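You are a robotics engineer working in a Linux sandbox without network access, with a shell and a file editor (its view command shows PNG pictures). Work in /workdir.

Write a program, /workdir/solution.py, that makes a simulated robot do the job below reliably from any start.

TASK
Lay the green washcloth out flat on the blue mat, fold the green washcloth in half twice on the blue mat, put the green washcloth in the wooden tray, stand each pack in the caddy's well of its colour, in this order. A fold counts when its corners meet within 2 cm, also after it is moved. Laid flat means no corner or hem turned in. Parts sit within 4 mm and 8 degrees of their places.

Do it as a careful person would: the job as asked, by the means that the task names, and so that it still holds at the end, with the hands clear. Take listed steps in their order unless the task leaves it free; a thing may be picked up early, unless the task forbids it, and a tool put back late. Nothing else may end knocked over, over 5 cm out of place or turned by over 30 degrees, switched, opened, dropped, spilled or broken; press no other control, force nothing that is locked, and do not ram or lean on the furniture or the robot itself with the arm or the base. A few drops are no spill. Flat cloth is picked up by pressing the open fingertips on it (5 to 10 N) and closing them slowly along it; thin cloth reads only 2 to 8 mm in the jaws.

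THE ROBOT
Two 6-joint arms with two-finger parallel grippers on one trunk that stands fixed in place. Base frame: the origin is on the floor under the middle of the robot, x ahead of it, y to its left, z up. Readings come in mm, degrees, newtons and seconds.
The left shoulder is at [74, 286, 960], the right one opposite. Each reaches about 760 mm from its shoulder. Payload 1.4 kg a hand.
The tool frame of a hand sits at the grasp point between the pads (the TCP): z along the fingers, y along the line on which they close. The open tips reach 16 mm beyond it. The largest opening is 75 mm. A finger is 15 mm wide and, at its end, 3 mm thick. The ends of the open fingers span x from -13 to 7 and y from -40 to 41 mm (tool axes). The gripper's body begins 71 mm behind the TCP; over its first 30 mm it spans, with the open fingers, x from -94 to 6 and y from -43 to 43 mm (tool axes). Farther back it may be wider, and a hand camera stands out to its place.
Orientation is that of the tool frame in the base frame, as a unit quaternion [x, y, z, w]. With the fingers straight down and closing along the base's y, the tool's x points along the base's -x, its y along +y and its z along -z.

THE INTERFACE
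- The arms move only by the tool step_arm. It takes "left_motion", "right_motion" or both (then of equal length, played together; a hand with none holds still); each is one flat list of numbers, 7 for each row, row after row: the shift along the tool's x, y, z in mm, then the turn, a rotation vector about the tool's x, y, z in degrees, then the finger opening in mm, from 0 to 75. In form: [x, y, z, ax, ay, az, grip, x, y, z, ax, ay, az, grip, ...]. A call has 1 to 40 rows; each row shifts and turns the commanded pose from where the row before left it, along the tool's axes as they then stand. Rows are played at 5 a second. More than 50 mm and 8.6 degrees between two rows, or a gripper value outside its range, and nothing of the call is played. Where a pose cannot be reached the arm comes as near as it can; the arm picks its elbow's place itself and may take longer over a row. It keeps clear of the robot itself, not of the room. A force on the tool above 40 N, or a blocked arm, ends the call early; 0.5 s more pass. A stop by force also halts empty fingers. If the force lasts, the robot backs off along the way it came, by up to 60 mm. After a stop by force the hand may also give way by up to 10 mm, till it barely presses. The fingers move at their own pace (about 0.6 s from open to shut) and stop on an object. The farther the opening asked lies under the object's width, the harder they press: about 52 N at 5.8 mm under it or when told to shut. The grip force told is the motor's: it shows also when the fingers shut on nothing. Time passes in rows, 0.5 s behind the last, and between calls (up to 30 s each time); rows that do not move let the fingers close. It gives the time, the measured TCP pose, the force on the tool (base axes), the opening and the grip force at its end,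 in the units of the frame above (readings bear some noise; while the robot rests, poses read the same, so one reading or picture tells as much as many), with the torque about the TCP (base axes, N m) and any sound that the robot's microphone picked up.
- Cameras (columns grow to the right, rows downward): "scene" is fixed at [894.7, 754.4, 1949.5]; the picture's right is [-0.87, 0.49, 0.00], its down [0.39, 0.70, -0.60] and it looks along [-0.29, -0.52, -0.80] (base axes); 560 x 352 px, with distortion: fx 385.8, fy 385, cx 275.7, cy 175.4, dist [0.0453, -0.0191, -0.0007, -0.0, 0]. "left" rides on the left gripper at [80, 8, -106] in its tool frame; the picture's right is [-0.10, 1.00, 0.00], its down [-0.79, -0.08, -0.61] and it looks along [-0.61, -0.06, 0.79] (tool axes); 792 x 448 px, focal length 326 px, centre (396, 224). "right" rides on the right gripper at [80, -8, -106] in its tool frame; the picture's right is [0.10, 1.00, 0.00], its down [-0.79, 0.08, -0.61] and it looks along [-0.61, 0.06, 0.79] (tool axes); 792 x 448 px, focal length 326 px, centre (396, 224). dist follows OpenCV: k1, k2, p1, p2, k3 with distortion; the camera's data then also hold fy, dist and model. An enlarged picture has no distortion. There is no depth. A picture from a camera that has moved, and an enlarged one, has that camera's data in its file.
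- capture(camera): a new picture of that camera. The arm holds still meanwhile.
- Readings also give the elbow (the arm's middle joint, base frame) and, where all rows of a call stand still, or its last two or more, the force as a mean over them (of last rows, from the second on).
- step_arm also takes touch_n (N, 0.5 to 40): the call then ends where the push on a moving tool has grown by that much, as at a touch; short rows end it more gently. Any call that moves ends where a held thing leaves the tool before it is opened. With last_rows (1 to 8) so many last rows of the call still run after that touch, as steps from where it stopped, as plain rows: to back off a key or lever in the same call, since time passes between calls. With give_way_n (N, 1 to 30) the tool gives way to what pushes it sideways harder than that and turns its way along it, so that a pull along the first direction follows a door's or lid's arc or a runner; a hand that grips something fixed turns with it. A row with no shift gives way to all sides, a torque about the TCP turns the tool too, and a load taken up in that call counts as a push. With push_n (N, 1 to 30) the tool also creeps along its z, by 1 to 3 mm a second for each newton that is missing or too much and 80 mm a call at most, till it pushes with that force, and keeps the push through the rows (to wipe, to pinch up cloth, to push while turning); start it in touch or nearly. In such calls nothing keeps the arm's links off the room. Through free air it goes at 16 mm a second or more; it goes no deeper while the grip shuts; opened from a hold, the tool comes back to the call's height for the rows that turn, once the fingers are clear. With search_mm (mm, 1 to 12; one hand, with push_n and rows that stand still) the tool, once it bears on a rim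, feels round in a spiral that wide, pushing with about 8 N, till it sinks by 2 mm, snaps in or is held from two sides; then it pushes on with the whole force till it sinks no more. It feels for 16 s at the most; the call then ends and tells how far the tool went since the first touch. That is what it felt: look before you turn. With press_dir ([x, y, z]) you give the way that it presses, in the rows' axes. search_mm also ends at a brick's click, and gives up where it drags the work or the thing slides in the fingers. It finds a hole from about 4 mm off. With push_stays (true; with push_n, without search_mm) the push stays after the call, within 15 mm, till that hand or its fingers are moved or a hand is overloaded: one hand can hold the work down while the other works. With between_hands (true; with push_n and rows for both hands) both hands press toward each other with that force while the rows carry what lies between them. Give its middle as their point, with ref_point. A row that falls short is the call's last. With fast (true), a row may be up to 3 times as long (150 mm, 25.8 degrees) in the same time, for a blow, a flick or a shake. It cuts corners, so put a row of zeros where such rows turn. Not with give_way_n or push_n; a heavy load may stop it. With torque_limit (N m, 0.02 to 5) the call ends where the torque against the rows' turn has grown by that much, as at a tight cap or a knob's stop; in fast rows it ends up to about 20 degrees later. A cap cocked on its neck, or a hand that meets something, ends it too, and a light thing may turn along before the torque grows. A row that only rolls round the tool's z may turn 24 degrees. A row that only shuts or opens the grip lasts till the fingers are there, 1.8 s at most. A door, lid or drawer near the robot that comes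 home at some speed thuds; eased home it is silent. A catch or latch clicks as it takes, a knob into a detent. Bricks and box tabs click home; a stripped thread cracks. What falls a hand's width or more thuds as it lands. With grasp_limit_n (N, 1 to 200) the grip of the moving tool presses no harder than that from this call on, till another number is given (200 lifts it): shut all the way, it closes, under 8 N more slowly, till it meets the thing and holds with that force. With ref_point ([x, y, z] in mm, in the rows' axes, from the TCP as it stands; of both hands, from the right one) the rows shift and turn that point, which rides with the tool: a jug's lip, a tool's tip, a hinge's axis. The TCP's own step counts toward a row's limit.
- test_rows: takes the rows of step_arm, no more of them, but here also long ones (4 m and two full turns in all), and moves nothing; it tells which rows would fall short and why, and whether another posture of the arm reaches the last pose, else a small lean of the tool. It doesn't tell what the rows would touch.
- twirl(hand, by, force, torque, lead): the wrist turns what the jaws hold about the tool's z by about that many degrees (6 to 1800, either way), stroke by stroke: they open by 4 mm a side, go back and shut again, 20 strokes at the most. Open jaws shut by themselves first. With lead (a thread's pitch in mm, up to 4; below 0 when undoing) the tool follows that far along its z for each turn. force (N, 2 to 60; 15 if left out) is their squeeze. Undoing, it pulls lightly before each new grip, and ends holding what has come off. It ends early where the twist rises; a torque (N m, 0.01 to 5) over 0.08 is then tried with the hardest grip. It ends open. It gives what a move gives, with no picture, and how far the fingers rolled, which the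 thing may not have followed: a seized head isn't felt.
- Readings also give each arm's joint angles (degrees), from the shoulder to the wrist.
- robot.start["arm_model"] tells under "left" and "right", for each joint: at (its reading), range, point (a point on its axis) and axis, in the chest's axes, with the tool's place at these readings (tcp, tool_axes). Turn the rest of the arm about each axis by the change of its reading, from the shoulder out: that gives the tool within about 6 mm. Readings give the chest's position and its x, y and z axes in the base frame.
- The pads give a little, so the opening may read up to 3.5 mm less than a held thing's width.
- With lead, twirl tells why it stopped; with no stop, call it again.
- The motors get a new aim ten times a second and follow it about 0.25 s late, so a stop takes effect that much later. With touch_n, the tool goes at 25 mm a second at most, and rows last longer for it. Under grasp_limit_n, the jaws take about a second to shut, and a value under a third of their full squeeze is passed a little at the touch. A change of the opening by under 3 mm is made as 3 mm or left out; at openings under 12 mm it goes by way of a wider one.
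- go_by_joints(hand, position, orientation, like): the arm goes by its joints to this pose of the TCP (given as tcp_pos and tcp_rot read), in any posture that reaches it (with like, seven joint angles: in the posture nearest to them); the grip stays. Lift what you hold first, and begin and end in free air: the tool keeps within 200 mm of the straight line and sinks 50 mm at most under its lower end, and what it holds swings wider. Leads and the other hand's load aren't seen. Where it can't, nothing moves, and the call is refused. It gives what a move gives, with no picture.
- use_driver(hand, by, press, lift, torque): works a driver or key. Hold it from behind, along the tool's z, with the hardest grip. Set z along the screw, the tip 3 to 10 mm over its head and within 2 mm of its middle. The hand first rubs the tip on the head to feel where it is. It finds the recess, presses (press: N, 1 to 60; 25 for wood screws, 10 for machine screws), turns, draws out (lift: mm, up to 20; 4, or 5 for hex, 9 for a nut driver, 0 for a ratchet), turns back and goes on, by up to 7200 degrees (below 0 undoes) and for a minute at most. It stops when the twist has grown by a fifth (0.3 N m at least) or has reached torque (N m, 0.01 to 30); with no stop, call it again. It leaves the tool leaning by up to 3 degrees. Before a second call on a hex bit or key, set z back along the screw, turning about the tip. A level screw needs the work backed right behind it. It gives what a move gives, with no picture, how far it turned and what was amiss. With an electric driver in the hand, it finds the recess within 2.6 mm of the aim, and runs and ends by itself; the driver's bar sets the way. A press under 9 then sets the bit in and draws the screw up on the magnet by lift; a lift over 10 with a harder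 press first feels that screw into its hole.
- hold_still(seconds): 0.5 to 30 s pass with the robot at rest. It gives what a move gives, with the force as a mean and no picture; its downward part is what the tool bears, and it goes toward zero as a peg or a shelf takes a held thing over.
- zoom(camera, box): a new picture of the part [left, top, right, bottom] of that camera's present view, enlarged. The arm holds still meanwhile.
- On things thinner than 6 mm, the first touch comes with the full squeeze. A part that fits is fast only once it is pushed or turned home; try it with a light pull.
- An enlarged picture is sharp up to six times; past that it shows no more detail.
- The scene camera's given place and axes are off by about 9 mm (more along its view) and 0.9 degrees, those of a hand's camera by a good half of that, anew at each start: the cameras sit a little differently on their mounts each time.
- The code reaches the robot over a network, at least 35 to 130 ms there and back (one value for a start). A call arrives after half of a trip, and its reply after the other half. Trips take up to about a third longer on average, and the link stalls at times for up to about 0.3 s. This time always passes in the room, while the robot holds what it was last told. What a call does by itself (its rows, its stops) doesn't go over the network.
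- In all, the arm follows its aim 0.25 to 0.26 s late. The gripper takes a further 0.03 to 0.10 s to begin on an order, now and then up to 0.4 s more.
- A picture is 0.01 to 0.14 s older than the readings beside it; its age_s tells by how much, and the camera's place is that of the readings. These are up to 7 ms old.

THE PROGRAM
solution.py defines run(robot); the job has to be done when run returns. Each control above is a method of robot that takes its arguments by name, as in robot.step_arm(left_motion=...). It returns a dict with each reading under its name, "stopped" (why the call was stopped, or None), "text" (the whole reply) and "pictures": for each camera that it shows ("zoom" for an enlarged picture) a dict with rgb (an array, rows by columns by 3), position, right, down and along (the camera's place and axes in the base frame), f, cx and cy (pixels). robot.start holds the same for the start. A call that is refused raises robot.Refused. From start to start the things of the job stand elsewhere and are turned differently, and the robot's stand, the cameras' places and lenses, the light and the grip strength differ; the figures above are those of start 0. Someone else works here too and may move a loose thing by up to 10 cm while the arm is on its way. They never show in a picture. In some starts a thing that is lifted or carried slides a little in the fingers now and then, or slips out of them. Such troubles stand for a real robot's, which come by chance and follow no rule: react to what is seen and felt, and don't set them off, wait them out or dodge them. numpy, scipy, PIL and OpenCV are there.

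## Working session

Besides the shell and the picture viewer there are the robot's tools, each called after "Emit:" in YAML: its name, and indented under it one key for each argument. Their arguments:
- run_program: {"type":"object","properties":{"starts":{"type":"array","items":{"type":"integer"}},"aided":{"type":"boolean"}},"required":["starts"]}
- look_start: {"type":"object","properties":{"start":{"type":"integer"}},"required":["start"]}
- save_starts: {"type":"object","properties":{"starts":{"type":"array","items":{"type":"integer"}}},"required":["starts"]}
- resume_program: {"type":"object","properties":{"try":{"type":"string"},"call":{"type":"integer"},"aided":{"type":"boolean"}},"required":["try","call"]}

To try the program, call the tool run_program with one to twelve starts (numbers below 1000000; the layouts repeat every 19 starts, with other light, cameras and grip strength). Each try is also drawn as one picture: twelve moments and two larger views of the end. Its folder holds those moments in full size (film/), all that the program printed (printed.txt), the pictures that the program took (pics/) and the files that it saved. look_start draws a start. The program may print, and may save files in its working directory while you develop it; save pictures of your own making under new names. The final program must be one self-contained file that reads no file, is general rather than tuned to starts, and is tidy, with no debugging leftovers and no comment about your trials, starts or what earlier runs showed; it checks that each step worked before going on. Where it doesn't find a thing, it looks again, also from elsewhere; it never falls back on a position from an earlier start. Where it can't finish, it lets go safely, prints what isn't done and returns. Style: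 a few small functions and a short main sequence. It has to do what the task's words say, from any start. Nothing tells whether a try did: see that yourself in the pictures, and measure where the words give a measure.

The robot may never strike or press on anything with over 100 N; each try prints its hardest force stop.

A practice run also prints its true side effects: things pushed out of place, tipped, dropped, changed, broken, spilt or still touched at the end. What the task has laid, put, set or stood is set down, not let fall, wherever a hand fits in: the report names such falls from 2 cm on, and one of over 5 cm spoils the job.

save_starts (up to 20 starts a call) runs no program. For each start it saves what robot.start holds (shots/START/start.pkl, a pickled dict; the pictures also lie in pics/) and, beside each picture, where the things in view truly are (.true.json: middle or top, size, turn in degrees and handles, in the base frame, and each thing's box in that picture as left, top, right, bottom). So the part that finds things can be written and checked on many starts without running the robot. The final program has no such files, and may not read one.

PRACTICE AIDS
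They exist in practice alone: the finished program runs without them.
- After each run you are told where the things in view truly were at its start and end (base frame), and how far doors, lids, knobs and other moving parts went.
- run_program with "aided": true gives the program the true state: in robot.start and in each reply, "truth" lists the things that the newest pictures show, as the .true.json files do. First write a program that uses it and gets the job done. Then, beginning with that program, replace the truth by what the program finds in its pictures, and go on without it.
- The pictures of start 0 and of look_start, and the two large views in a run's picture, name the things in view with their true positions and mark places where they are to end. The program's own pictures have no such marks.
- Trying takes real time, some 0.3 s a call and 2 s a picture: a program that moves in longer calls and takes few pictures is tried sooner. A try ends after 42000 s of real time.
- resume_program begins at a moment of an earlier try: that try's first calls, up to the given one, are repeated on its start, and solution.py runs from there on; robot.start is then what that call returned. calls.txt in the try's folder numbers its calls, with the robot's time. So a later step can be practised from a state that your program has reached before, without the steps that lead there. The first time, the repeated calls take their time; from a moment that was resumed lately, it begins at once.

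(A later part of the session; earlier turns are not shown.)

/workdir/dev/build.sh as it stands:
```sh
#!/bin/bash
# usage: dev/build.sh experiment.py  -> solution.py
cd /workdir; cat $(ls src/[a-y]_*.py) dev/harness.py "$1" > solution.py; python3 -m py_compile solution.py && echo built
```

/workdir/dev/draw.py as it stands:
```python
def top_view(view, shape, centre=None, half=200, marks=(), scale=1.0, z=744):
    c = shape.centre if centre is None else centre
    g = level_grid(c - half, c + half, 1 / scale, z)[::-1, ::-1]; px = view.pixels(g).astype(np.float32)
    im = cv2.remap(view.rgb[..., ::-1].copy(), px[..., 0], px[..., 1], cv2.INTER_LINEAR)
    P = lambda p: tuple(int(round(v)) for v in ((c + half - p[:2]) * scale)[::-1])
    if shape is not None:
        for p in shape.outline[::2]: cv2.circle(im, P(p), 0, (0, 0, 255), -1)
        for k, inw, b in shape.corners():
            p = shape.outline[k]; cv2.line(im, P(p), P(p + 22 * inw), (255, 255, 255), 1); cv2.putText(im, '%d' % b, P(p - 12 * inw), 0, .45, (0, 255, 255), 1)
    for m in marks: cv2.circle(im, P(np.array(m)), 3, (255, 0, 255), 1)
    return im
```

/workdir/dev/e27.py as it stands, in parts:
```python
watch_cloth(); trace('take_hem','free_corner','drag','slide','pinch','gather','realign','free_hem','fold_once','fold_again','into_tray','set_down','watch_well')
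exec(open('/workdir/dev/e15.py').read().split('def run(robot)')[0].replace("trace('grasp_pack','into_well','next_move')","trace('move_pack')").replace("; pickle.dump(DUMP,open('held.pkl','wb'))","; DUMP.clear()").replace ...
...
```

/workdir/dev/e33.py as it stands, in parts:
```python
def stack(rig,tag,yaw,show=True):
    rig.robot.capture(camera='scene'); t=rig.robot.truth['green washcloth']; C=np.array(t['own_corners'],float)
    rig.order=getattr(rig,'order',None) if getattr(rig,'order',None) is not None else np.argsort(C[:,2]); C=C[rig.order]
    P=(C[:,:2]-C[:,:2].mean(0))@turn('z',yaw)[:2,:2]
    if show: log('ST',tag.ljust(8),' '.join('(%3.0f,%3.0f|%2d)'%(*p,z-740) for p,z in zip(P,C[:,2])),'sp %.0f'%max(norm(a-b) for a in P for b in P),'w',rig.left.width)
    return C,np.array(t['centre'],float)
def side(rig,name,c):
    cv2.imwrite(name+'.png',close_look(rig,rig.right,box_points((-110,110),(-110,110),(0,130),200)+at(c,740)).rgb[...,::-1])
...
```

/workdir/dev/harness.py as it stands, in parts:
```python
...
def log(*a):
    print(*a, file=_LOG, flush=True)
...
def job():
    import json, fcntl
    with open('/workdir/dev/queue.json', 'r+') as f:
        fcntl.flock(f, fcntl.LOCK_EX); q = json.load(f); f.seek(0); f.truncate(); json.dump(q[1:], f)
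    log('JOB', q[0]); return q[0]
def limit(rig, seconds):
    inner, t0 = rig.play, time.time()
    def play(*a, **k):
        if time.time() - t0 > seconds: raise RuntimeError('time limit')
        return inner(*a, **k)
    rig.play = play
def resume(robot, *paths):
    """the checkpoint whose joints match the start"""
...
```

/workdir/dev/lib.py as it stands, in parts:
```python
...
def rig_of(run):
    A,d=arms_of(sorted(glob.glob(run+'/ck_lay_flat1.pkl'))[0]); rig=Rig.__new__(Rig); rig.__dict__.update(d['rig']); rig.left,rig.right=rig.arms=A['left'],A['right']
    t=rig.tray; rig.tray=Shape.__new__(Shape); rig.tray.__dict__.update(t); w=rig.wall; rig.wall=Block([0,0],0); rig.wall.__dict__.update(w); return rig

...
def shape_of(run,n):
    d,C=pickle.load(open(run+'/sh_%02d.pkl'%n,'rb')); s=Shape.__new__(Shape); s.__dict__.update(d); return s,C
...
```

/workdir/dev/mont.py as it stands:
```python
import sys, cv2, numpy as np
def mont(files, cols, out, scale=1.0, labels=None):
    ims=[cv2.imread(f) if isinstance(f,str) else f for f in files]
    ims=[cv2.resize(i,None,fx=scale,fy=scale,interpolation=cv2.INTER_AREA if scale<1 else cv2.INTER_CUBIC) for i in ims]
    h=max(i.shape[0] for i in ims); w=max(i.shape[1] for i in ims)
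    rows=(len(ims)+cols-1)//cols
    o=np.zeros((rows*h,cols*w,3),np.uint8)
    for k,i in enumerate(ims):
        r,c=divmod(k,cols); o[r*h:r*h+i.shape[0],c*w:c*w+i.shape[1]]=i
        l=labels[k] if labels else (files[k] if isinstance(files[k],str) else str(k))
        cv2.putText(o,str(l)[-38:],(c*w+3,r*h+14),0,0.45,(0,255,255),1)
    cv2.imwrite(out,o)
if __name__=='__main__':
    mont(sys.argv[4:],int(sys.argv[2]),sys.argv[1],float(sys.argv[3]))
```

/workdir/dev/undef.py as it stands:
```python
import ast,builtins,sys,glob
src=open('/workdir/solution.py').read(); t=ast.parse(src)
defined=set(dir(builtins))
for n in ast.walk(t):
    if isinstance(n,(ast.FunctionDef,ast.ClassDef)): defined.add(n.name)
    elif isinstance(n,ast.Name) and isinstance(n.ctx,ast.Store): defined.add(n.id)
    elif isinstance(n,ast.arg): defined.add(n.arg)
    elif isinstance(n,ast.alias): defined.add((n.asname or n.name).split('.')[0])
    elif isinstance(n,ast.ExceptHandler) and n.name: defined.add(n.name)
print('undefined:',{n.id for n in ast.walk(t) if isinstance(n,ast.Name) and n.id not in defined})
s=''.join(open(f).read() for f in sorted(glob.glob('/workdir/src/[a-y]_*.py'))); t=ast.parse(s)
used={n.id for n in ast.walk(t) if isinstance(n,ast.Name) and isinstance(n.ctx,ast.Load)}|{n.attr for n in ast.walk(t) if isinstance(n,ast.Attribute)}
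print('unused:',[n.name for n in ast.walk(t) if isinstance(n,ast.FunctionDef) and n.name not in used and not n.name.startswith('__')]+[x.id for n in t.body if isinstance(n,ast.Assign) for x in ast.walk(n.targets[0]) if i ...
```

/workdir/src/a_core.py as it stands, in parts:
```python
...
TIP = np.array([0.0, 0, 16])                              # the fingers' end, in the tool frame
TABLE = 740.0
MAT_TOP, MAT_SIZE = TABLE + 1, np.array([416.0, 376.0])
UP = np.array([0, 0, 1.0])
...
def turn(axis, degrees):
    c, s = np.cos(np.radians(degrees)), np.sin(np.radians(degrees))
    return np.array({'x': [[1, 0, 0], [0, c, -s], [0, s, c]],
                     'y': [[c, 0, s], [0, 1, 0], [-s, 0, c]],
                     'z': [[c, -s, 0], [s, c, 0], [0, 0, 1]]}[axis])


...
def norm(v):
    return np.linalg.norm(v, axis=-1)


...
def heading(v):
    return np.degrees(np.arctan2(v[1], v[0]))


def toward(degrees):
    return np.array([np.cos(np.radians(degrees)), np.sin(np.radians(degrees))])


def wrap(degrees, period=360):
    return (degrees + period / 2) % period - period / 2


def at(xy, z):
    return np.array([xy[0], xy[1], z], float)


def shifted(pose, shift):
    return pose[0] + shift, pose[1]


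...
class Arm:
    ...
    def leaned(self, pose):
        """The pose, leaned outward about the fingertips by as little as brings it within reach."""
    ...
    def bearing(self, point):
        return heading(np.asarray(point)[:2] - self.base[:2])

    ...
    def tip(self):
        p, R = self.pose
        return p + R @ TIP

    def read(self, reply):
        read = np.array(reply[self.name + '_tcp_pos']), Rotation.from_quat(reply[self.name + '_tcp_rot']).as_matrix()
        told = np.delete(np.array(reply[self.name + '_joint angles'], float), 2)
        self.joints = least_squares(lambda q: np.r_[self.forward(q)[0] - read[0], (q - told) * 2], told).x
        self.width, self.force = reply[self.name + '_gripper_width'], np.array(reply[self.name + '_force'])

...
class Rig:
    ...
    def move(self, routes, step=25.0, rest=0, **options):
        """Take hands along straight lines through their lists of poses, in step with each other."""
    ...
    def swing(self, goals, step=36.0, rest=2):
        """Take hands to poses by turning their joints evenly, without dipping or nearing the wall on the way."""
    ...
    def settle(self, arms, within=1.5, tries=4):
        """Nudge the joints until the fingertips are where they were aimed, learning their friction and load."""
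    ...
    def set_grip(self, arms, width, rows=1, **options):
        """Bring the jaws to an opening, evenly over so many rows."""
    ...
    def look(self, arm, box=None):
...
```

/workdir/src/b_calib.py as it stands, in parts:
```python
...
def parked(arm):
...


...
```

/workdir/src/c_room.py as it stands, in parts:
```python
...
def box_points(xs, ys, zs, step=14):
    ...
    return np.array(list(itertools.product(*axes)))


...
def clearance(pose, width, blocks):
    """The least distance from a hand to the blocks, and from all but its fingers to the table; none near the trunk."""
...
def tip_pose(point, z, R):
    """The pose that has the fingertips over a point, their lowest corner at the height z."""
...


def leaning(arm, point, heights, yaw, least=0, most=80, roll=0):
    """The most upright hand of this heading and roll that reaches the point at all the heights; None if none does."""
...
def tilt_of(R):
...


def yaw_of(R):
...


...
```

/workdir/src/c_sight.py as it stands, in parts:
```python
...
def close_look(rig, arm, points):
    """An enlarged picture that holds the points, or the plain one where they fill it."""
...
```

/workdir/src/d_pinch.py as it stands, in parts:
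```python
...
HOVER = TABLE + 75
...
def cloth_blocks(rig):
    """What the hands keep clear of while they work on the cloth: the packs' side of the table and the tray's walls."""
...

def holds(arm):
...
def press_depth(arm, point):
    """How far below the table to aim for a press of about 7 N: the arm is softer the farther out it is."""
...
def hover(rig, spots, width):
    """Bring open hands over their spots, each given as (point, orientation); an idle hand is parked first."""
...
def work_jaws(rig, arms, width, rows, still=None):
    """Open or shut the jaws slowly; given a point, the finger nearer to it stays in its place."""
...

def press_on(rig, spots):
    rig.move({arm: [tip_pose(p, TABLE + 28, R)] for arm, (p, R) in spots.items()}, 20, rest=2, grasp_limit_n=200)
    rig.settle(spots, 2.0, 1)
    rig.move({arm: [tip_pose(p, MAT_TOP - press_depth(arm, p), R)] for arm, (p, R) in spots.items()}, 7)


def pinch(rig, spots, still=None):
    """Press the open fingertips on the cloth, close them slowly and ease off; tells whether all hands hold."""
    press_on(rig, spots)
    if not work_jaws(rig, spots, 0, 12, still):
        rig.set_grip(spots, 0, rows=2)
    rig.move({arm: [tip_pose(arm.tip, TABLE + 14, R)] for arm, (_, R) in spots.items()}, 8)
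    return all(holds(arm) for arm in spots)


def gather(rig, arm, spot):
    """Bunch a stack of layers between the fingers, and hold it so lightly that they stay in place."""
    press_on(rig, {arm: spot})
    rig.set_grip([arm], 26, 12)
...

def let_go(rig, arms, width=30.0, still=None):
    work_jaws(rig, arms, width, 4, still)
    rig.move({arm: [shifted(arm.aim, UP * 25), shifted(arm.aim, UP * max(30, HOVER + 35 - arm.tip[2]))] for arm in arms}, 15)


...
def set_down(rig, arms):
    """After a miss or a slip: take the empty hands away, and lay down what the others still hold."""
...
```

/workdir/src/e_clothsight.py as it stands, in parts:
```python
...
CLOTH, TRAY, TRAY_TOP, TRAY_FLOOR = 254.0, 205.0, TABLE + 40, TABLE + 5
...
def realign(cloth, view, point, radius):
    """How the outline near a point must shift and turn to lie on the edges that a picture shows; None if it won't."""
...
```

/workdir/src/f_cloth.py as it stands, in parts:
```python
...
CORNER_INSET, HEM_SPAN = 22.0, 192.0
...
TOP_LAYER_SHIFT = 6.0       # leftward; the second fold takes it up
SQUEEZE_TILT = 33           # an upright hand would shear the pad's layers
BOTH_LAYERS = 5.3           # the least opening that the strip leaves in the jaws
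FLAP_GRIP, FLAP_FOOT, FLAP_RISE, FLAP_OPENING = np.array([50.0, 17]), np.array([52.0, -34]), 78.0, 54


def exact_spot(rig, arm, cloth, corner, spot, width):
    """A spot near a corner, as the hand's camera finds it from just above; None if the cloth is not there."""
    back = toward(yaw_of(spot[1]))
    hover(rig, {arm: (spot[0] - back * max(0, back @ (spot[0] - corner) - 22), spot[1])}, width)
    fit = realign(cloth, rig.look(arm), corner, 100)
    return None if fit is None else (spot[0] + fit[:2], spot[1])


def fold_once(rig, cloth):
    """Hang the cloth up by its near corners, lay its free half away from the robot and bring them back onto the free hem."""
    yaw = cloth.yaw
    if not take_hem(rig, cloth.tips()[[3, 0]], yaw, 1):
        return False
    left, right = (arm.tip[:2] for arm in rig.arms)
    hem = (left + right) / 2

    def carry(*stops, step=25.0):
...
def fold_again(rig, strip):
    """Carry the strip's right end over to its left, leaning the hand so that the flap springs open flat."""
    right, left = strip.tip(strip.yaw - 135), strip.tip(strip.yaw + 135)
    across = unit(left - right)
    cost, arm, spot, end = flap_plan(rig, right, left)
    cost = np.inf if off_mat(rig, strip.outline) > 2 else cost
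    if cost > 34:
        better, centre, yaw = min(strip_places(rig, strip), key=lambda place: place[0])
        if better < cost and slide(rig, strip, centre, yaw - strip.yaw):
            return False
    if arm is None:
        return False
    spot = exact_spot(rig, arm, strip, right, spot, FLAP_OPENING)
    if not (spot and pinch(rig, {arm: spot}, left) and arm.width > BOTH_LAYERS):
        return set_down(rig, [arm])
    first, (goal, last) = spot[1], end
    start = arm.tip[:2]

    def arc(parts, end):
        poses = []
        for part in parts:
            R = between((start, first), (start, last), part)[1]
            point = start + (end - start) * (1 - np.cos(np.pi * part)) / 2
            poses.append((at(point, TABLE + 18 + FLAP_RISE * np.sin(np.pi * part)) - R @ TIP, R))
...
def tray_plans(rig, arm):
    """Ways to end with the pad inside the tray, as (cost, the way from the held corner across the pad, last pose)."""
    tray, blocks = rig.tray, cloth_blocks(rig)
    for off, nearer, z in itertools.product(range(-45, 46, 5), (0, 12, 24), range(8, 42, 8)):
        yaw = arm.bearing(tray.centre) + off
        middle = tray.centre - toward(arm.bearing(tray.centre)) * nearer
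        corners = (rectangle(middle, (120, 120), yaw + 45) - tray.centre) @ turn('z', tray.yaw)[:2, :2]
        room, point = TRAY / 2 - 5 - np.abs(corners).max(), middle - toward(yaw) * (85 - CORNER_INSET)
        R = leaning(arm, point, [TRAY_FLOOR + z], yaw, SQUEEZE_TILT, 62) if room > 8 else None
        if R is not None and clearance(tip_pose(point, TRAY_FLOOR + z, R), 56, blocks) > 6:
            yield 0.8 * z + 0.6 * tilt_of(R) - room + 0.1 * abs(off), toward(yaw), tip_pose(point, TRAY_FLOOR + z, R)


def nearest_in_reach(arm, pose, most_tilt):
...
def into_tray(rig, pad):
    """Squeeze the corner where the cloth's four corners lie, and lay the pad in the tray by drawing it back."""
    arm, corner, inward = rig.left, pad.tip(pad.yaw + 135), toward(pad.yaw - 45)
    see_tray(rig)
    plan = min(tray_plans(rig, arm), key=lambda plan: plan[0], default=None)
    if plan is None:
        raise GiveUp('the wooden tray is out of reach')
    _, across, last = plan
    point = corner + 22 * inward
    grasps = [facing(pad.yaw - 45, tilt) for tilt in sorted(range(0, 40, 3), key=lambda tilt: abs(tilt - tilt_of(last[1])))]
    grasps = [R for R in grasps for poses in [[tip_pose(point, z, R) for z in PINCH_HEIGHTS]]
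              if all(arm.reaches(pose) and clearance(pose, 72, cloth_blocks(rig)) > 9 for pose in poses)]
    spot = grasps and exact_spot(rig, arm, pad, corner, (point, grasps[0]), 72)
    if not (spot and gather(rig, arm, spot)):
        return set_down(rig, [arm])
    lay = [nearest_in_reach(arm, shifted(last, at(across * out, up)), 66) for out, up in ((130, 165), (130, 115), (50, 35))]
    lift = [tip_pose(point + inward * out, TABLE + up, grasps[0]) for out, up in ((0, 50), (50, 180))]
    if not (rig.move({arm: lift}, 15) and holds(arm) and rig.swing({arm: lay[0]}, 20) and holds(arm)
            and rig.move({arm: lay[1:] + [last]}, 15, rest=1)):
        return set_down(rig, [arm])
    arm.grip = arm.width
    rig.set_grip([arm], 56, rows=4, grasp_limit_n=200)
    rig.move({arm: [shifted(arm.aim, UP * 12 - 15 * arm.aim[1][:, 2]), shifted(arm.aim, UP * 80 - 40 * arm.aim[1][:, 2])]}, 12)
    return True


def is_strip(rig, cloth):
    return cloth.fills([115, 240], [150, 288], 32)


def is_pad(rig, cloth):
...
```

View /tmp/m2.png

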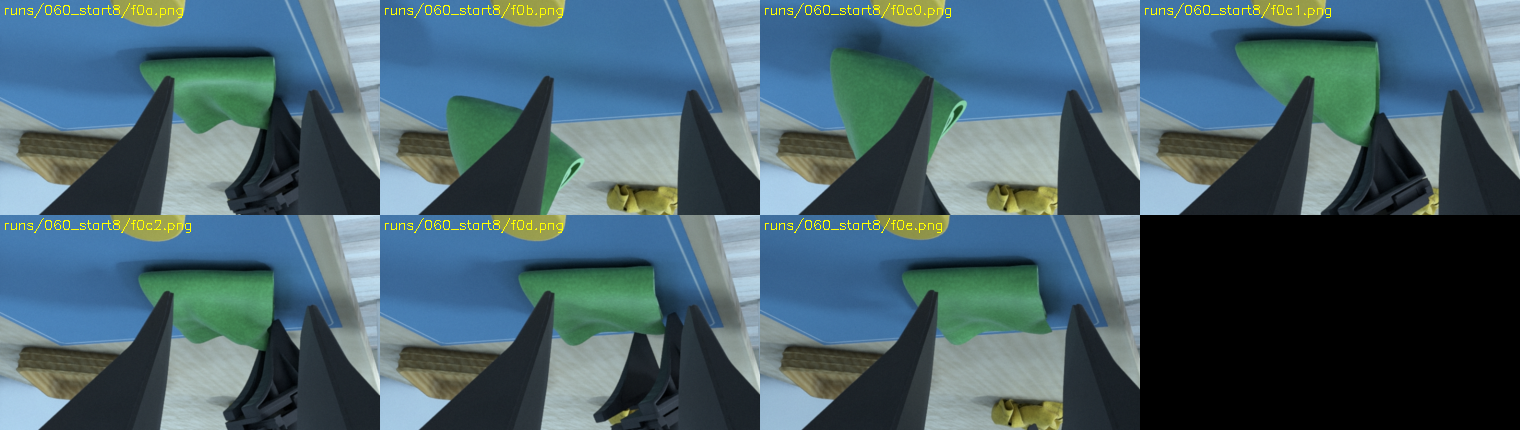

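```bash
cd /workdir; cat > dev/o_tray.py <<'E'
exec(open('/workdir/dev/lib.py').read())
for run in sorted(r for p in sys.argv[1:] for r in glob.glob('runs/'+p)):
    rig=rig_of(run); arm=rig.left; tray=rig.tray
    cost,across,last=min(tray_plans(rig,arm),key=lambda p:p[0]); tip=lambda p:p[0]+p[1]@TIP
    lay=[nearest_in_reach(arm,shifted(last,at(across*out,up)),66) for out,up in ((130,165),(130,115),(50,35))]
    d=(tip(last)[:2]-tray.centre)
    print(run[5:].ljust(12),'tray r%.0f b%.0f rel%.0f'%(norm(tray.centre-arm.base[:2]),arm.bearing(tray.centre),wrap(tray.yaw-heading(across),90)),'off %.0f'%(heading(across)-arm.bearing(tray.centre)),'tip %.0f z%.0f t%.0f |'%(d@across,tip(last)[2]-745,tilt_of(last[1])),' '.join('(%.0f,%.0f t%.0f)'%((tip(p)-tip(last))[:2]@across,(tip(p)-tip(last))[2],tilt_of(p[1])) for p in lay))
E
python3 dev/o_tray.py '056*' '052*' '044*' '042_start2' '040*'; grep -n "^def clearance" -B22 -A16 src/c_room.py | cut -d- -f2- | head -70
```

```text
040_start0   tray r738 b-7 rel-11 off 5 tip -63 z21 t45 | (50,182 t66) (58,132 t66) (50,52 t60)
040_start11  tray r511 b-9 rel-43 off 40 tip -63 z12 t33 | (130,182 t33) (130,132 t33) (50,52 t33)
040_start3   tray r702 b5 rel-42 off 25 tip -63 z20 t39 | (86,183 t66) (93,133 t66) (50,53 t54)
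040_start9   tray r694 b-10 rel-43 off 30 tip -63 z20 t42 | (88,183 t66) (95,133 t66) (50,52 t54)
042_start2   tray r622 b3 rel43 off -35 tip -63 z12 t33 | (130,184 t60) (130,134 t57) (50,52 t36)
044_start1   tray r575 b-3 rel43 off 40 tip -63 z12 t33 | (130,183 t51) (130,133 t45) (50,52 t33)
044_start11  tray r512 b-9 rel-43 off 40 tip -63 z12 t33 | (130,182 t33) (130,132 t33) (50,52 t33)
044_start13  tray r503 b6 rel-43 off 40 tip -63 z12 t33 | (130,182 t33) (130,132 t33) (50,52 t33)
044_start4   tray r581 b3 rel43 off -40 tip -63 z12 t33 | (130,184 t57) (130,133 t51) (50,52 t33)
052_start11  tray r512 b-9 rel-43 off 40 tip -63 z12 t33 | (130,182 t33) (130,132 t33) (50,52 t33)
052_start15  tray r536 b0 rel-44 off 35 tip -63 z12 t33 | (130,183 t42) (130,132 t36) (50,52 t33)
052_start18  tray r544 b-6 rel43 off 30 tip -63 z12 t33 | (130,183 t39) (130,132 t33) (50,52 t33)
052_start5   tray r572 b1 rel-44 off 20 tip -63 z12 t33 | (130,183 t45) (130,133 t42) (50,52 t33)
056_start10  tray r605 b-6 rel44 off 25 tip -63 z12 t33 | (130,184 t57) (130,133 t51) (50,52 t33)
056_start17  tray r715 b-7 rel-43 off 20 tip -63 z21 t45 | (62,182 t66) (69,132 t66) (50,52 t60)
056_start7   tray r628 b3 rel-44 off -35 tip -63 z12 t33 | (130,184 t66) (130,134 t60) (50,53 t39)
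056_start8   tray r697 b0 rel-42 off 15 tip -63 z20 t36 | (91,184 t66) (107,134 t66) (50,53 t48)
    axes = [np.linspace(a, b, int(np.ceil(abs(b - a) / step)) + 1) for a, b in (xs, ys, zs)]
    return np.array(list(itertools.product(*axes)))


def hand_shape(width, shapes={}):
    """Points of the fingers and of the rest of the hand, in the tool frame."""
    half = int(np.ceil(width / 2))
    if half not in shapes:
        finger = np.concatenate([box_points((back, 7), (half, half + thick), (z, z), 9) for z, back, thick in
                                 ((16, -7, 3), (5, -12, 4), (-8, -17, 7), (-22, -23, 11), (-36, -32, 15), (-50, -42, 19))])
        wide = max(45, half + 24)
        body = np.concatenate([box_points((-94, 7), (-wide, wide), (-62, -62)), box_points((-94, 7), (-wide, wide), (-90, -90), 25),
                               box_points((-78, -10), (-34, 34), (-200, -115), 34), box_points((-10, 76), (0, 0), (-122, -122)),
                               box_points((72, 102), (-22, 22), (-130, -98), 16)])
        shapes[half] = np.concatenate([finger, finger * [1, -1, 1]]), body
    return shapes[half]


def hand_points(pose, width):
    return [pose[0] + part @ pose[1].T for part in hand_shape(width)]


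43:def clearance(pose, width, blocks):
    """The least distance from a hand to the blocks, and from all but its fingers to the table; none near the trunk."""
    fingers, body = hand_points(pose, width)
    points = np.concatenate([fingers, body])
    needed = np.where((points - pose[0]) @ pose[1][:, 0] > 10, 6, 23)      # the camera may come closer
    if any((block.distance(points) < needed).any() for block in TRUNK):
        return -100.0
    return min([body[:, 2].min() - TABLE] + [block.distance(points).min() for block in blocks])


def tip_pose(point, z, R):
    """The pose that has the fingertips over a point, their lowest corner at the height z."""
    return at(point, z + 6.5 * abs(R[2, 0])) - R @ TIP, R


def leaning(arm, point, heights, yaw, least=0, most=80, roll=0):
    """The most upright hand of this heading and roll that reaches the point at all the heights; None if none does."""
```

```bash
cd /workdir && echo '[[{"air":25,"lay":[[35,110,25],[25,50,15],[0,2,0]],"rows":10,"pat":20},{"air":0,"lay":[[25,130,0],[20,50,0],[0,2,0]],"rows":10,"pat":20},{"air":30,"lay":[[100,115,30],[50,45,12],[0,18,0]],"pat":20},{"N":5,"W":26,"ease":8,"air":30,"lay":[[100,115,30],[50,45,12],[0,18,0]],"pat":20}]]' > dev/queue.json; dev/build.sh dev/e33.py
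```

```text
built
```

Emit:
resume_program:
  try: "runs/056_start8"
  call: 124
  aided: true

```text
start 8: the program ran to its end; ended at 332 s after 41 calls; force stops 0; side effects: none; picture: runs/061_start8/film.png
truly, at the start (base frame, mm): green washcloth middle [438.0, 342.0, 754.0], its own corners [[512.0, 321.0, 749.0], [491.0, 260.0, 745.0], [349.0, 223.0, 743.0], [360.0, 471.0, 744.0]], 52% lying open; blue mat top [528.0, 0.0, 741.0], turned -90.0 degrees; towel basket top [759.0, 311.0, 745.0], turned -116.0 degrees; baby shampoo bottle middle [339.0, -211.0, 795.0], turned -20.0 degrees; hair rinse bottle middle [446.0, -381.0, 790.0], turned -113.0 degrees; curl spray can middle [464.0, -273.0, 792.0], turned -147.0 degrees; hair butter jar middle [383.0, -380.0, 767.0], turned -8.0 degrees; scalp oil bottle middle [356.0, -489.0, 775.0], turned 51.0 degrees; hair foam bottle middle [363.0, -299.0, 782.0], turned 100.0 degrees; white hair wash caddy middle [588.0, -310.0, 755.0], turned -90.0 degrees
truly, at the end (base frame, mm): green washcloth middle [414.0, 87.0, 758.0], its own corners [[383.0, 153.0, 744.0], [332.0, 114.0, 746.0], [367.0, 160.0, 765.0], [379.0, 166.0, 753.0]], 28% lying open; blue mat top [528.0, 0.0, 741.0], turned -90.0 degrees; towel basket top [759.0, 311.0, 745.0], turned -116.0 degrees; baby shampoo bottle middle [339.0, -211.0, 795.0], turned -20.0 degrees; hair rinse bottle middle [446.0, -381.0, 790.0], turned -113.0 degrees; curl spray can middle [464.0, -273.0, 792.0], turned -147.0 degrees; hair butter jar middle [383.0, -380.0, 767.0], turned -8.0 degrees; scalp oil bottle middle [356.0, -489.0, 775.0], turned 51.0 degrees; hair foam bottle middle [363.0, -299.0, 782.0], turned 100.0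 degrees; white hair wash caddy middle [588.0, -310.0, 755.0], turned -90.0 degrees; wooden tray middle [759.0, 311.0, 760.0], turned -116.0 degrees
```

```bash
cd /workdir; grep -h "^ST\|^CYC" runs/061*/log.txt
```

```text
CYCLE {'air': 25, 'lay': [[35, 110, 25], [25, 50, 15], [0, 2, 0]], 'rows': 10, 'pat': 20} yaw -55 tilt 33
ST before   (  2,  2| 5) (  1,  1|11) ( -5,  3|20) (  2, -6|22) sp 12 w 72.0
ST laid     ( -1,  1| 6) (  2, -0|12) ( -4,  1|18) (  2, -2|33) sp 7 w 7.0
ST end      (  8,  1| 3) (  5,  1| 8) ( -8,  5|15) ( -5, -8|26) sp 16 w 55.7
ST patted   ( 12,  2| 3) (  9,  3| 8) (-11,  5|11) (-10, -9|21) sp 24 w 0.0
CYCLE {'air': 0, 'lay': [[25, 130, 0], [20, 50, 0], [0, 2, 0]], 'rows': 10, 'pat': 20} yaw -63 tilt 33
ST before   ( 12,  3| 3) (  9,  4| 8) (-12,  3|11) ( -8,-10|21) sp 24 w 72.0
ST laid     ( 12,-43| 6) ( 11, 16| 8) (-11, 15|13) (-12, 12|30) sp 63 w 9.6
ST end      ( 15,-44| 6) (  6, 16| 4) (-11, 20|16) (-10,  8|30) sp 69 w 55.7
ST patted   ( 16,-45| 6) (  4, 18| 4) (-10, 20|13) (-10,  7|25) sp 70 w 0.0
```

```bash
cd /workdir; python3 - <<'E'
s=open('/workdir/dev/e33.py').read()
s=s[:s.index('def side(')]+'''
def cycle(rig,j,n,pad):
    arm=rig.left; C,mid=stack(rig,'',0,False); C[:,:2]+=rig.off; mid[:2]+=rig.off
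    _,across,last=min(tray_plans(rig,arm),key=lambda plan:plan[0]); floor=TABLE+(5 if n else 0); width=62 if n else 72
    yaw=heading(mid-C.mean(0)); inward=toward(yaw); corner=C[:,:2].mean(0)-3*inward
    point=corner+j.get('inset',22)*inward; R=leaning(arm,point,(floor-5,HOVER),yaw,min(39,int(tilt_of(last[1]))),62)
    log('CYCLE',j,'yaw %.0f tilt %.0f'%(yaw,tilt_of(R)),'room %.0f'%clearance(tip_pose(point,floor,R),width,cloth_blocks(rig)))
    if clearance(tip_pose(point,floor,R),width,cloth_blocks(rig))<0: return 99
    arm.grip=width; rig.swing({arm:tip_pose(point,HOVER,R)}); stack(rig,'before',yaw)
    rig.move({arm:[tip_pose(point,floor+28,R)]},20,rest=2); rig.settle([arm],2.0,1)
    rig.move({arm:[tip_pose(point,floor+1-press_depth(arm,point),R)]},7)
    rig.set_grip([arm],0,12) or rig.set_grip([arm],0,2)
    rig.move({arm:[tip_pose(arm.tip,floor+14,R)]},8)
    lay=[nearest_in_reach(arm,shifted(last,at(across*out,up)),66) for out,up in j.get('lay',((130,165),(130,115),(50,35)))]
    rig.move({arm:[arm.leaned(tip_pose(point+inward*out,floor+up,R)) for out,up in ((0,50),(0 if n else 50,180))]},15); rig.swing({arm:lay[0]},20)
    last=shifted(last,-UP*j.get('lower',0))
    rig.move({arm:lay[1:]+[last]},15,rest=1); yaw=heading(across); stack(rig,'laid z%d'%(arm.tip[2]-745),yaw)
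    arm.grip=arm.width; rig.set_grip([arm],j.get('open',56),rows=j.get('rows',4))
    rig.move({arm:[shifted(arm.aim,UP*12-15*arm.aim[1][:,2]),shifted(arm.aim,UP*80-40*arm.aim[1][:,2])]},12); C,mid=stack(rig,'end',yaw)
    cv2.imwrite('e%d.png'%n,close_look(rig,arm,box_points((-90,90),(-90,90),(0,10),200)+at(mid[:2],745)).rgb[...,::-1])
    return max(norm(a[:2]-b[:2]) for a in C for b in C)
def run(robot):
    js=job(); rig,more=resume(robot,'05[2-9]_start*/ck_into_tray1.pkl'); limit(rig,1200)
    rig.swing({rig.left:parked(rig.left)})
    for n,j in enumerate(js):
        if cycle(rig,j,n,None)>30: break
'''
open('/workdir/dev/e34.py','w').write(s)
E
echo '[[{},{},{},{}],[{"lower":14,"open":44,"rows":10},{"lower":14,"open":44,"rows":10},{"lower":14,"open":44,"rows":10},{"lower":14,"open":44,"rows":10}]]' > dev/queue.json; dev/build.sh dev/e34.py
```

```text
built
```

Emit:
resume_program:
  try: "runs/056_start8"
  call: 124
  aided: true

```text
start 8: the program ran to its end; ended at 289 s after 18 calls; force stops 0; side effects: none; picture: runs/062_start8/film.png
truly, at the start (base frame, mm): green washcloth middle [438.0, 342.0, 754.0], its own corners [[512.0, 321.0, 749.0], [491.0, 260.0, 745.0], [349.0, 223.0, 743.0], [360.0, 471.0, 744.0]], 52% lying open; blue mat top [528.0, 0.0, 741.0], turned -90.0 degrees; towel basket top [759.0, 311.0, 745.0], turned -116.0 degrees; baby shampoo bottle middle [339.0, -211.0, 795.0], turned -20.0 degrees; hair rinse bottle middle [446.0, -381.0, 790.0], turned -113.0 degrees; curl spray can middle [464.0, -273.0, 792.0], turned -147.0 degrees; hair butter jar middle [383.0, -380.0, 767.0], turned -8.0 degrees; scalp oil bottle middle [356.0, -489.0, 775.0], turned 51.0 degrees; hair foam bottle middle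 [363.0, -299.0, 782.0], turned 100.0 degrees; white hair wash caddy middle [588.0, -310.0, 755.0], turned -90.0 degrees
truly, at the end (base frame, mm): green washcloth middle [757.0, 307.0, 762.0], its own corners [[688.0, 291.0, 767.0], [685.0, 298.0, 756.0], [683.0, 292.0, 794.0], [674.0, 296.0, 780.0]], 25% lying open; blue mat top [528.0, 0.0, 741.0], turned -90.0 degrees; towel basket top [759.0, 311.0, 745.0], turned -116.0 degrees; baby shampoo bottle middle [339.0, -211.0, 795.0], turned -20.0 degrees; hair rinse bottle middle [446.0, -381.0, 790.0], turned -113.0 degrees; curl spray can middle [464.0, -273.0, 792.0], turned -147.0 degrees; hair butter jar middle [383.0, -380.0, 767.0], turned -8.0 degrees; scalp oil bottle middle [356.0, -489.0, 775.0], turned 51.0 degrees; hair foam bottle middle [363.0, -299.0, 782.0], turned 100.0 degrees; wooden tray middle [759.0, 311.0, 760.0], turned -116.0 degrees; white hair wash caddy middle [588.0, -310.0, 755.0], turned -90.0 degrees; yellow toddler t-shirt middle [547.0, 641.0, 760.0], its own corners (two of the hem, then the upper outer ends) [[502.0, 663.0, 741.0], [534.0, 659.0, 742.0], [485.0, 672.0, 743.0], [577.0, 588.0, 741.0]], the middle of its top edge [554.0, 711.0, 742.0], 28% lying open
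```

Emit:
resume_program:
  try: "runs/056_start8"
  call: 124
  aided: true

```text
start 8: the program ran to its end; ended at 328 s after 34 calls; force stops 0; side effects: none; picture: runs/063_start8/film.png
truly, at the start (base frame, mm): green washcloth middle [438.0, 342.0, 754.0], its own corners [[512.0, 321.0, 749.0], [491.0, 260.0, 745.0], [349.0, 223.0, 743.0], [360.0, 471.0, 744.0]], 52% lying open; blue mat top [528.0, 0.0, 741.0], turned -90.0 degrees; towel basket top [759.0, 311.0, 745.0], turned -116.0 degrees; baby shampoo bottle middle [339.0, -211.0, 795.0], turned -20.0 degrees; hair rinse bottle middle [446.0, -381.0, 790.0], turned -113.0 degrees; curl spray can middle [464.0, -273.0, 792.0], turned -147.0 degrees; hair butter jar middle [383.0, -380.0, 767.0], turned -8.0 degrees; scalp oil bottle middle [356.0, -489.0, 775.0], turned 51.0 degrees; hair foam bottle middle [363.0, -299.0, 782.0], turned 100.0 degrees; white hair wash caddy middle [588.0, -310.0, 755.0], turned -90.0 degrees
truly, at the end (base frame, mm): green washcloth middle [756.0, 312.0, 760.0], its own corners [[679.0, 287.0, 757.0], [674.0, 292.0, 748.0], [678.0, 286.0, 770.0], [669.0, 291.0, 762.0]], 25% lying open; blue mat top [528.0, 0.0, 741.0], turned -90.0 degrees; towel basket top [759.0, 311.0, 745.0], turned -116.0 degrees; baby shampoo bottle middle [339.0, -211.0, 795.0], turned -20.0 degrees; hair rinse bottle middle [446.0, -381.0, 790.0], turned -113.0 degrees; curl spray can middle [464.0, -273.0, 792.0], turned -147.0 degrees; hair butter jar middle [383.0, -380.0, 767.0], turned -8.0 degrees; scalp oil bottle middle [356.0, -489.0, 775.0], turned 51.0 degrees; hair foam bottle middle [363.0, -299.0, 782.0], turned 100.0 degrees; wooden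 tray middle [759.0, 311.0, 760.0], turned -116.0 degrees; white hair wash caddy middle [588.0, -310.0, 755.0], turned -90.0 degrees; yellow toddler t-shirt middle [547.0, 641.0, 760.0], its own corners (two of the hem, then the upper outer ends) [[502.0, 663.0, 741.0], [534.0, 659.0, 742.0], [485.0, 672.0, 743.0], [577.0, 588.0, 741.0]], the middle of its top edge [554.0, 711.0, 742.0], 28% lying open
```

```bash
cd /workdir; grep -h "^ST\|^CYC" runs/06[23]*/log.txt
```

```text
CYCLE {} yaw -55 tilt 36 room 36
ST before   (  2,  2| 5) (  1,  1|11) ( -5,  3|20) (  2, -6|22) sp 12 w 72.0
ST laid z12 (  0,  0|18) (  3, -1|23) ( -6,  1|30) (  3,  0|50) sp 9 w 6.1
ST end      (  3,  3|16) (  4, -5|27) ( -8,  4|40) ( -0, -2|54) sp 15 w 56.0
CYCLE {} yaw 10 tilt 36 room -1
CYCLE {'lower': 14, 'open': 44, 'rows': 10} yaw -55 tilt 36 room 36
ST before   (  2,  2| 5) (  1,  1|11) ( -5,  3|20) (  2, -6|22) sp 12 w 72.0
ST laid z3  (  2, -0| 7) (  1,  0|15) ( -7,  0|23) (  3, -0|36) sp 10 w 6.4
ST end      (  4,  2|13) (  2, -2|24) ( -6,  3|34) (  1, -3|45) sp 10 w 43.5
CYCLE {'lower': 14, 'open': 44, 'rows': 10} yaw 13 tilt 39 room 3
ST before   (  4,  2|13) (  2, -2|24) ( -6,  3|34) (  1, -3|45) sp 10 w 61.4
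ST laid z6  ( -0, -1|18) (  2, -2|36) ( -5,  2|41) (  4,  2|60) sp 8 w 9.0
ST end      ( -0,  3| 8) (  3, -3|17) ( -5,  4|22) (  2, -4|30) sp 11 w 44.5
CYCLE {'lower': 14, 'open': 44, 'rows': 10} yaw 16 tilt 36 room -1
```

```bash
cd /workdir; python3 - <<'E'
p='src/d_pinch.py'; s=open(p).read()
old=s[s.index('def press_on(rig'):s.index('def let_go(')]
new='''def pinch(rig, spots, still=None):
    """Press the open fingertips on the cloth, close them slowly and ease off; tells whether all hands hold."""
    rig.move({arm: [tip_pose(p, TABLE + 28, R)] for arm, (p, R) in spots.items()}, 20, rest=2)
    rig.settle(spots, 2.0, 1)
    rig.move({arm: [tip_pose(p, MAT_TOP - press_depth(arm, p), R)] for arm, (p, R) in spots.items()}, 7)
    if not work_jaws(rig, spots, 0, 12, still):
        rig.set_grip(spots, 0, rows=2)
    rig.move({arm: [tip_pose(arm.tip, TABLE + 14, R)] for arm, (_, R) in spots.items()}, 8)
    return all(holds(arm) for arm in spots)


'''
s=s.replace(old,new); open(p,'w').write(s)
p='src/f_cloth.py'; s=open(p).read()
old=s[s.index('def exact_spot('):s.index('def fold_once(')]
new='''def take_exactly(rig, arm, cloth, corner, spot, width, thickness, still=None):
    """Pinch near a corner, which the hand's camera first checks from just above; tells whether all layers are held."""
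    point, R = spot
    ahead = toward(yaw_of(R))
    hover(rig, {arm: (point - ahead * (ahead @ (point - corner) - CORNER_INSET), R)}, width)
    fit = realign(cloth, rig.look(arm), corner, 100)
    held = fit is not None and pinch(rig, {arm: (point + fit[:2], R)}, still) and arm.width > thickness
    return held or set_down(rig, [arm])


'''
s=s.replace(old,new)
s=s.replace('''    if arm is None:
        return False
    spot = exact_spot(rig, arm, strip, right, spot, FLAP_OPENING)
    if not (spot and pinch(rig, {arm: spot}, left) and arm.width > BOTH_LAYERS):
        return set_down(rig, [arm])
''','''    if arm is None or not take_exactly(rig, arm, strip, right, spot, FLAP_OPENING, 5.3, left):
        return False
''')
s=s.replace('''    spot = grasps and exact_spot(rig, arm, pad, corner, (point, grasps[0]), 72)
    if not (spot and gather(rig, arm, spot)):
        return set_down(rig, [arm])
''','''    if not grasps or not take_exactly(rig, arm, pad, corner, (point, grasps[0]), 72, 3):
        return False
''')
s=s.replace("BOTH_LAYERS = 5.3           # the least opening that the strip leaves in the jaws\n","")
old=s[s.index("    arm.grip = arm.width\n"):s.index('def is_strip(')]
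s=s.replace(old,'''    arm.grip = arm.width
    rig.set_grip([arm], PAD_OPENING, rows=10)
    above = shifted(last, UP * 70)
    rig.move({arm: [shifted(last, UP * 12 - 15 * last[1][:, 2]), shifted(above, -30 * last[1][:, 2])]}, 12)
    arm.grip = 0.0
    rig.move({arm: [above, at_height(last, TRAY_FLOOR + 12), above]}, 10)      # smooths the ridge that the fingers left
    return True


''')
s=s.replace("at_height(last, TRAY_FLOOR + 12)","tip_pose(last[0] + last[1] @ TIP, TRAY_FLOOR + 10, last[1])")
s=s.replace("SQUEEZE_TILT = 33           # an upright hand would shear the pad's layers","SQUEEZE_TILT = 33           # an upright hand would shear the pad's layers\nPAD_OPENING = 44")
s=s.replace("range(8, 42, 8)","range(2, 42, 6)").replace("R), 56, blocks) > 6","R), PAD_OPENING, blocks) > 6").replace("yield 0.8 * z + 0.6","yield 1.2 * z + 0.6")
open(p,'w').write(s)
E
sed -i "s/'gather',//" dev/e27.py; python3 dev/o_tray.py '056*' '040*' '052_start11'
for r in runs/0[45]*; do awk -v r=$r '/CHECKPOINT fold_again/{f=1} f&&/step_arm 1[34] /&&!w{w=$0; sub(/.* w/,"",w); h=($0~/ l:/)?"l":"r"} f&&/^fold_again/{if(w)printf "%s %s w%s %s; ", substr(r,6),h,substr(w,1,4),$NF; f=0; w=""}' $r/log.txt; done
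```

```text
040_start0   tray r738 b-7 rel-31 off 25 tip -63 z25 t54 | (42,180 t66) (57,130 t66) (43,50 t66)
040_start11  tray r511 b-9 rel-43 off 40 tip -63 z6 t33 | (130,182 t33) (130,132 t33) (50,52 t33)
040_start3   tray r702 b5 rel-42 off 25 tip -63 z12 t39 | (86,183 t66) (101,133 t66) (50,53 t54)
040_start9   tray r694 b-10 rel-43 off 30 tip -63 z18 t42 | (88,183 t66) (95,133 t66) (50,52 t54)
052_start11  tray r512 b-9 rel-43 off 40 tip -63 z6 t33 | (130,182 t33) (130,132 t33) (50,52 t33)
056_start10  tray r605 b-6 rel44 off 25 tip -63 z6 t33 | (130,184 t54) (130,133 t51) (50,52 t33)
056_start17  tray r715 b-7 rel-43 off 20 tip -63 z19 t45 | (62,182 t66) (69,132 t66) (50,52 t60)
056_start7   tray r628 b3 rel-44 off -35 tip -63 z6 t33 | (130,184 t63) (130,134 t60) (50,53 t39)
056_start8   tray r697 b0 rel-42 off 15 tip -63 z6 t36 | (99,184 t66) (107,134 t66) (50,53 t48)
040_start0 l w75.1 False; 040_start0 r w47.9 True; 040_start9 r w70.3 False; 040_start9 r w48.2 True; 042_start11 l w6.5 True; 042_start2 l w8.8 True; 042_start3 l w4.3 True; 044_start1 l w6.7 True; 044_start11 l w5.2 False; 044_start11 r w7.8 True; 044_start13 l w6.5 True; 044_start4 l w7.4 True; 052_start11 r w5.2 False; 052_start11 r w6.5 True; 052_start15 l w5.2 False; 052_start15 l w6.8 True; 052_start18 r w6.9 True; 052_start5 l w7.8 True; 056_start10 l w8.8 True; 056_start17 l w75.0 False; 056_start17 l w75.0 True; 056_start7 l w5.1 False; 056_start7 l w6.5 True; 056_start8 l w7.7 True; 
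```

```bash
cd /workdir && cat > dev/pinchstat.py <<'E'
exec(open('/workdir/dev/lib.py').read())
import re
for run in sorted(r for p in sys.argv[1:] for r in glob.glob('runs/'+p)):
    L=open(run+'/log.txt').read().split('\n'); n=0; on=False
    for k,l in enumerate(L):
        if l.startswith('SEE'): n=int(l.split()[1])
        if l.startswith('CHECKPOINT'): on='fold_again' in l
        if on and l.startswith('pinch'):
            m=re.search(r'\{(\w)\w+:\((\[.*?\]) R\((-?\d+),(\d+)\)',l); p=np.array(eval(m[2])); s,C=shape_of(run,n); A=turn('z',float(m[3]))[:2,:2]
            S=[x for x in L[k-5:k] if 'step_arm' in x][-3:]; F=[eval(re.search(r' F(\[.*?\])',x)[1])[2] for x in S]; P=np.array([eval(re.search(r':(\[.*?\]) F',x)[1]) for x in S]); w=float(re.search(r' w([\d.]+)',S[-1])[1])
            R=C[np.argsort((C@A)[:,1])[:2]]; R=(R-p)@A
            print(run[5:].ljust(12),m[1],'t%2s'%m[4],'corners',' '.join('(%3.0f,%3.0f)'%tuple(r) for r in R),'Fz',F[:2],'dz %.1f'%(P[1,2]-P[0,2]),'dxy',((P[1]-P[0])[:2]@A).round(),'w',w)
E
python3 dev/pinchstat.py '042*' '044*' '052*' '056*'
```

```text
042_start11  l t 9 corners (-52,-22) (-54,-12) Fz [6.8, 2.1] dz 2.0 dxy [ 4. 10.] w 6.3
042_start2   l t15 corners (-52,-20) (-51, -7) Fz [7.5, 3.7] dz 3.0 dxy [ 7. 10.] w 8.2
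042_start3   l t 9 corners (-53,-22) (-54,-11) Fz [6.0, 3.7] dz 1.0 dxy [ 4. 12.] w 4.3
044_start1   l t19 corners (-50,-20) (-51, -9) Fz [6.5, 1.7] dz 1.7 dxy [ 6. 18.] w 6.6
044_start11  l t34 corners (-51,-18) (-49, -3) Fz [4.2, 2.3] dz 5.1 dxy [ 8. 15.] w 5.2
044_start11  r t 7 corners (-54,-20) (-48,-10) Fz [7.6, 3.4] dz 2.6 dxy [ 4. 26.] w 7.6
044_start13  l t14 corners (-56,-19) (-58, -5) Fz [8.5, 3.2] dz 5.6 dxy [ 7. 14.] w 6.2
044_start4   l t28 corners (-52,-16) (-57, -1) Fz [5.5, 3.2] dz 1.8 dxy [ 7. 13.] w 7.4
052_start11  r t 7 corners (-51,-21) (-50, -8) Fz [6.1, 3.2] dz 4.2 dxy [ 6. 24.] w 5.2
052_start11  r t 7 corners (-52,-21) (-49,-14) Fz [6.1, 2.9] dz 2.5 dxy [ 4. 23.] w 6.5
052_start15  l t22 corners (-54,-17) (-56, -3) Fz [5.9, 3.1] dz 3.7 dxy [ 8. 16.] w 5.2
052_start15  l t25 corners (-55,-17) (-53,-10) Fz [5.7, 2.6] dz 2.2 dxy [ 6. 15.] w 6.8
052_start18  r t 7 corners (-52,-21) (-48, -8) Fz [6.4, 2.9] dz 2.1 dxy [ 1. 22.] w 6.8
052_start5   l t14 corners (-50,-19) (-47,-10) Fz [5.3, 4.2] dz 2.7 dxy [ 4. 14.] w 6.5
056_start10  l t28 corners (-39,-27) (-51,-15) Fz [5.8, 3.6] dz 1.7 dxy [ 8. 14.] w 8.7
056_start17  r t 7 corners (-46,-25) (-54,-12) Fz [5.2, 6.3] dz 1.9 dxy [ 2. 20.] w 7.8
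056_start7   l t25 corners (-49,-19) (-57, -7) Fz [7.2, 2.3] dz 1.7 dxy [ 7. 17.] w 5.1
056_start7   l t28 corners (-64,-25) (-74,-17) Fz [2.1, 0.8] dz 0.2 dxy [ 3. 21.] w 6.5
056_start8   l t25 corners (-55,-16) (-58, -8) Fz [7.8, 2.7] dz 2.4 dxy [ 7. 15.] w 7.7
```

```bash
cd /workdir && sed -i 's/right, left = strip.tip(strip.yaw - 135), strip.tip(strip.yaw + 135)/right, left = strip.tip(strip.yaw - 115), strip.tip(strip.yaw + 135)/' src/f_cloth.py && cp -r src /tmp/src_064 && dev/build.sh dev/e27.py && python3 dev/undef.py
```

```text
built
undefined: {'NAMES', 'WELLS'}
unused: []
```

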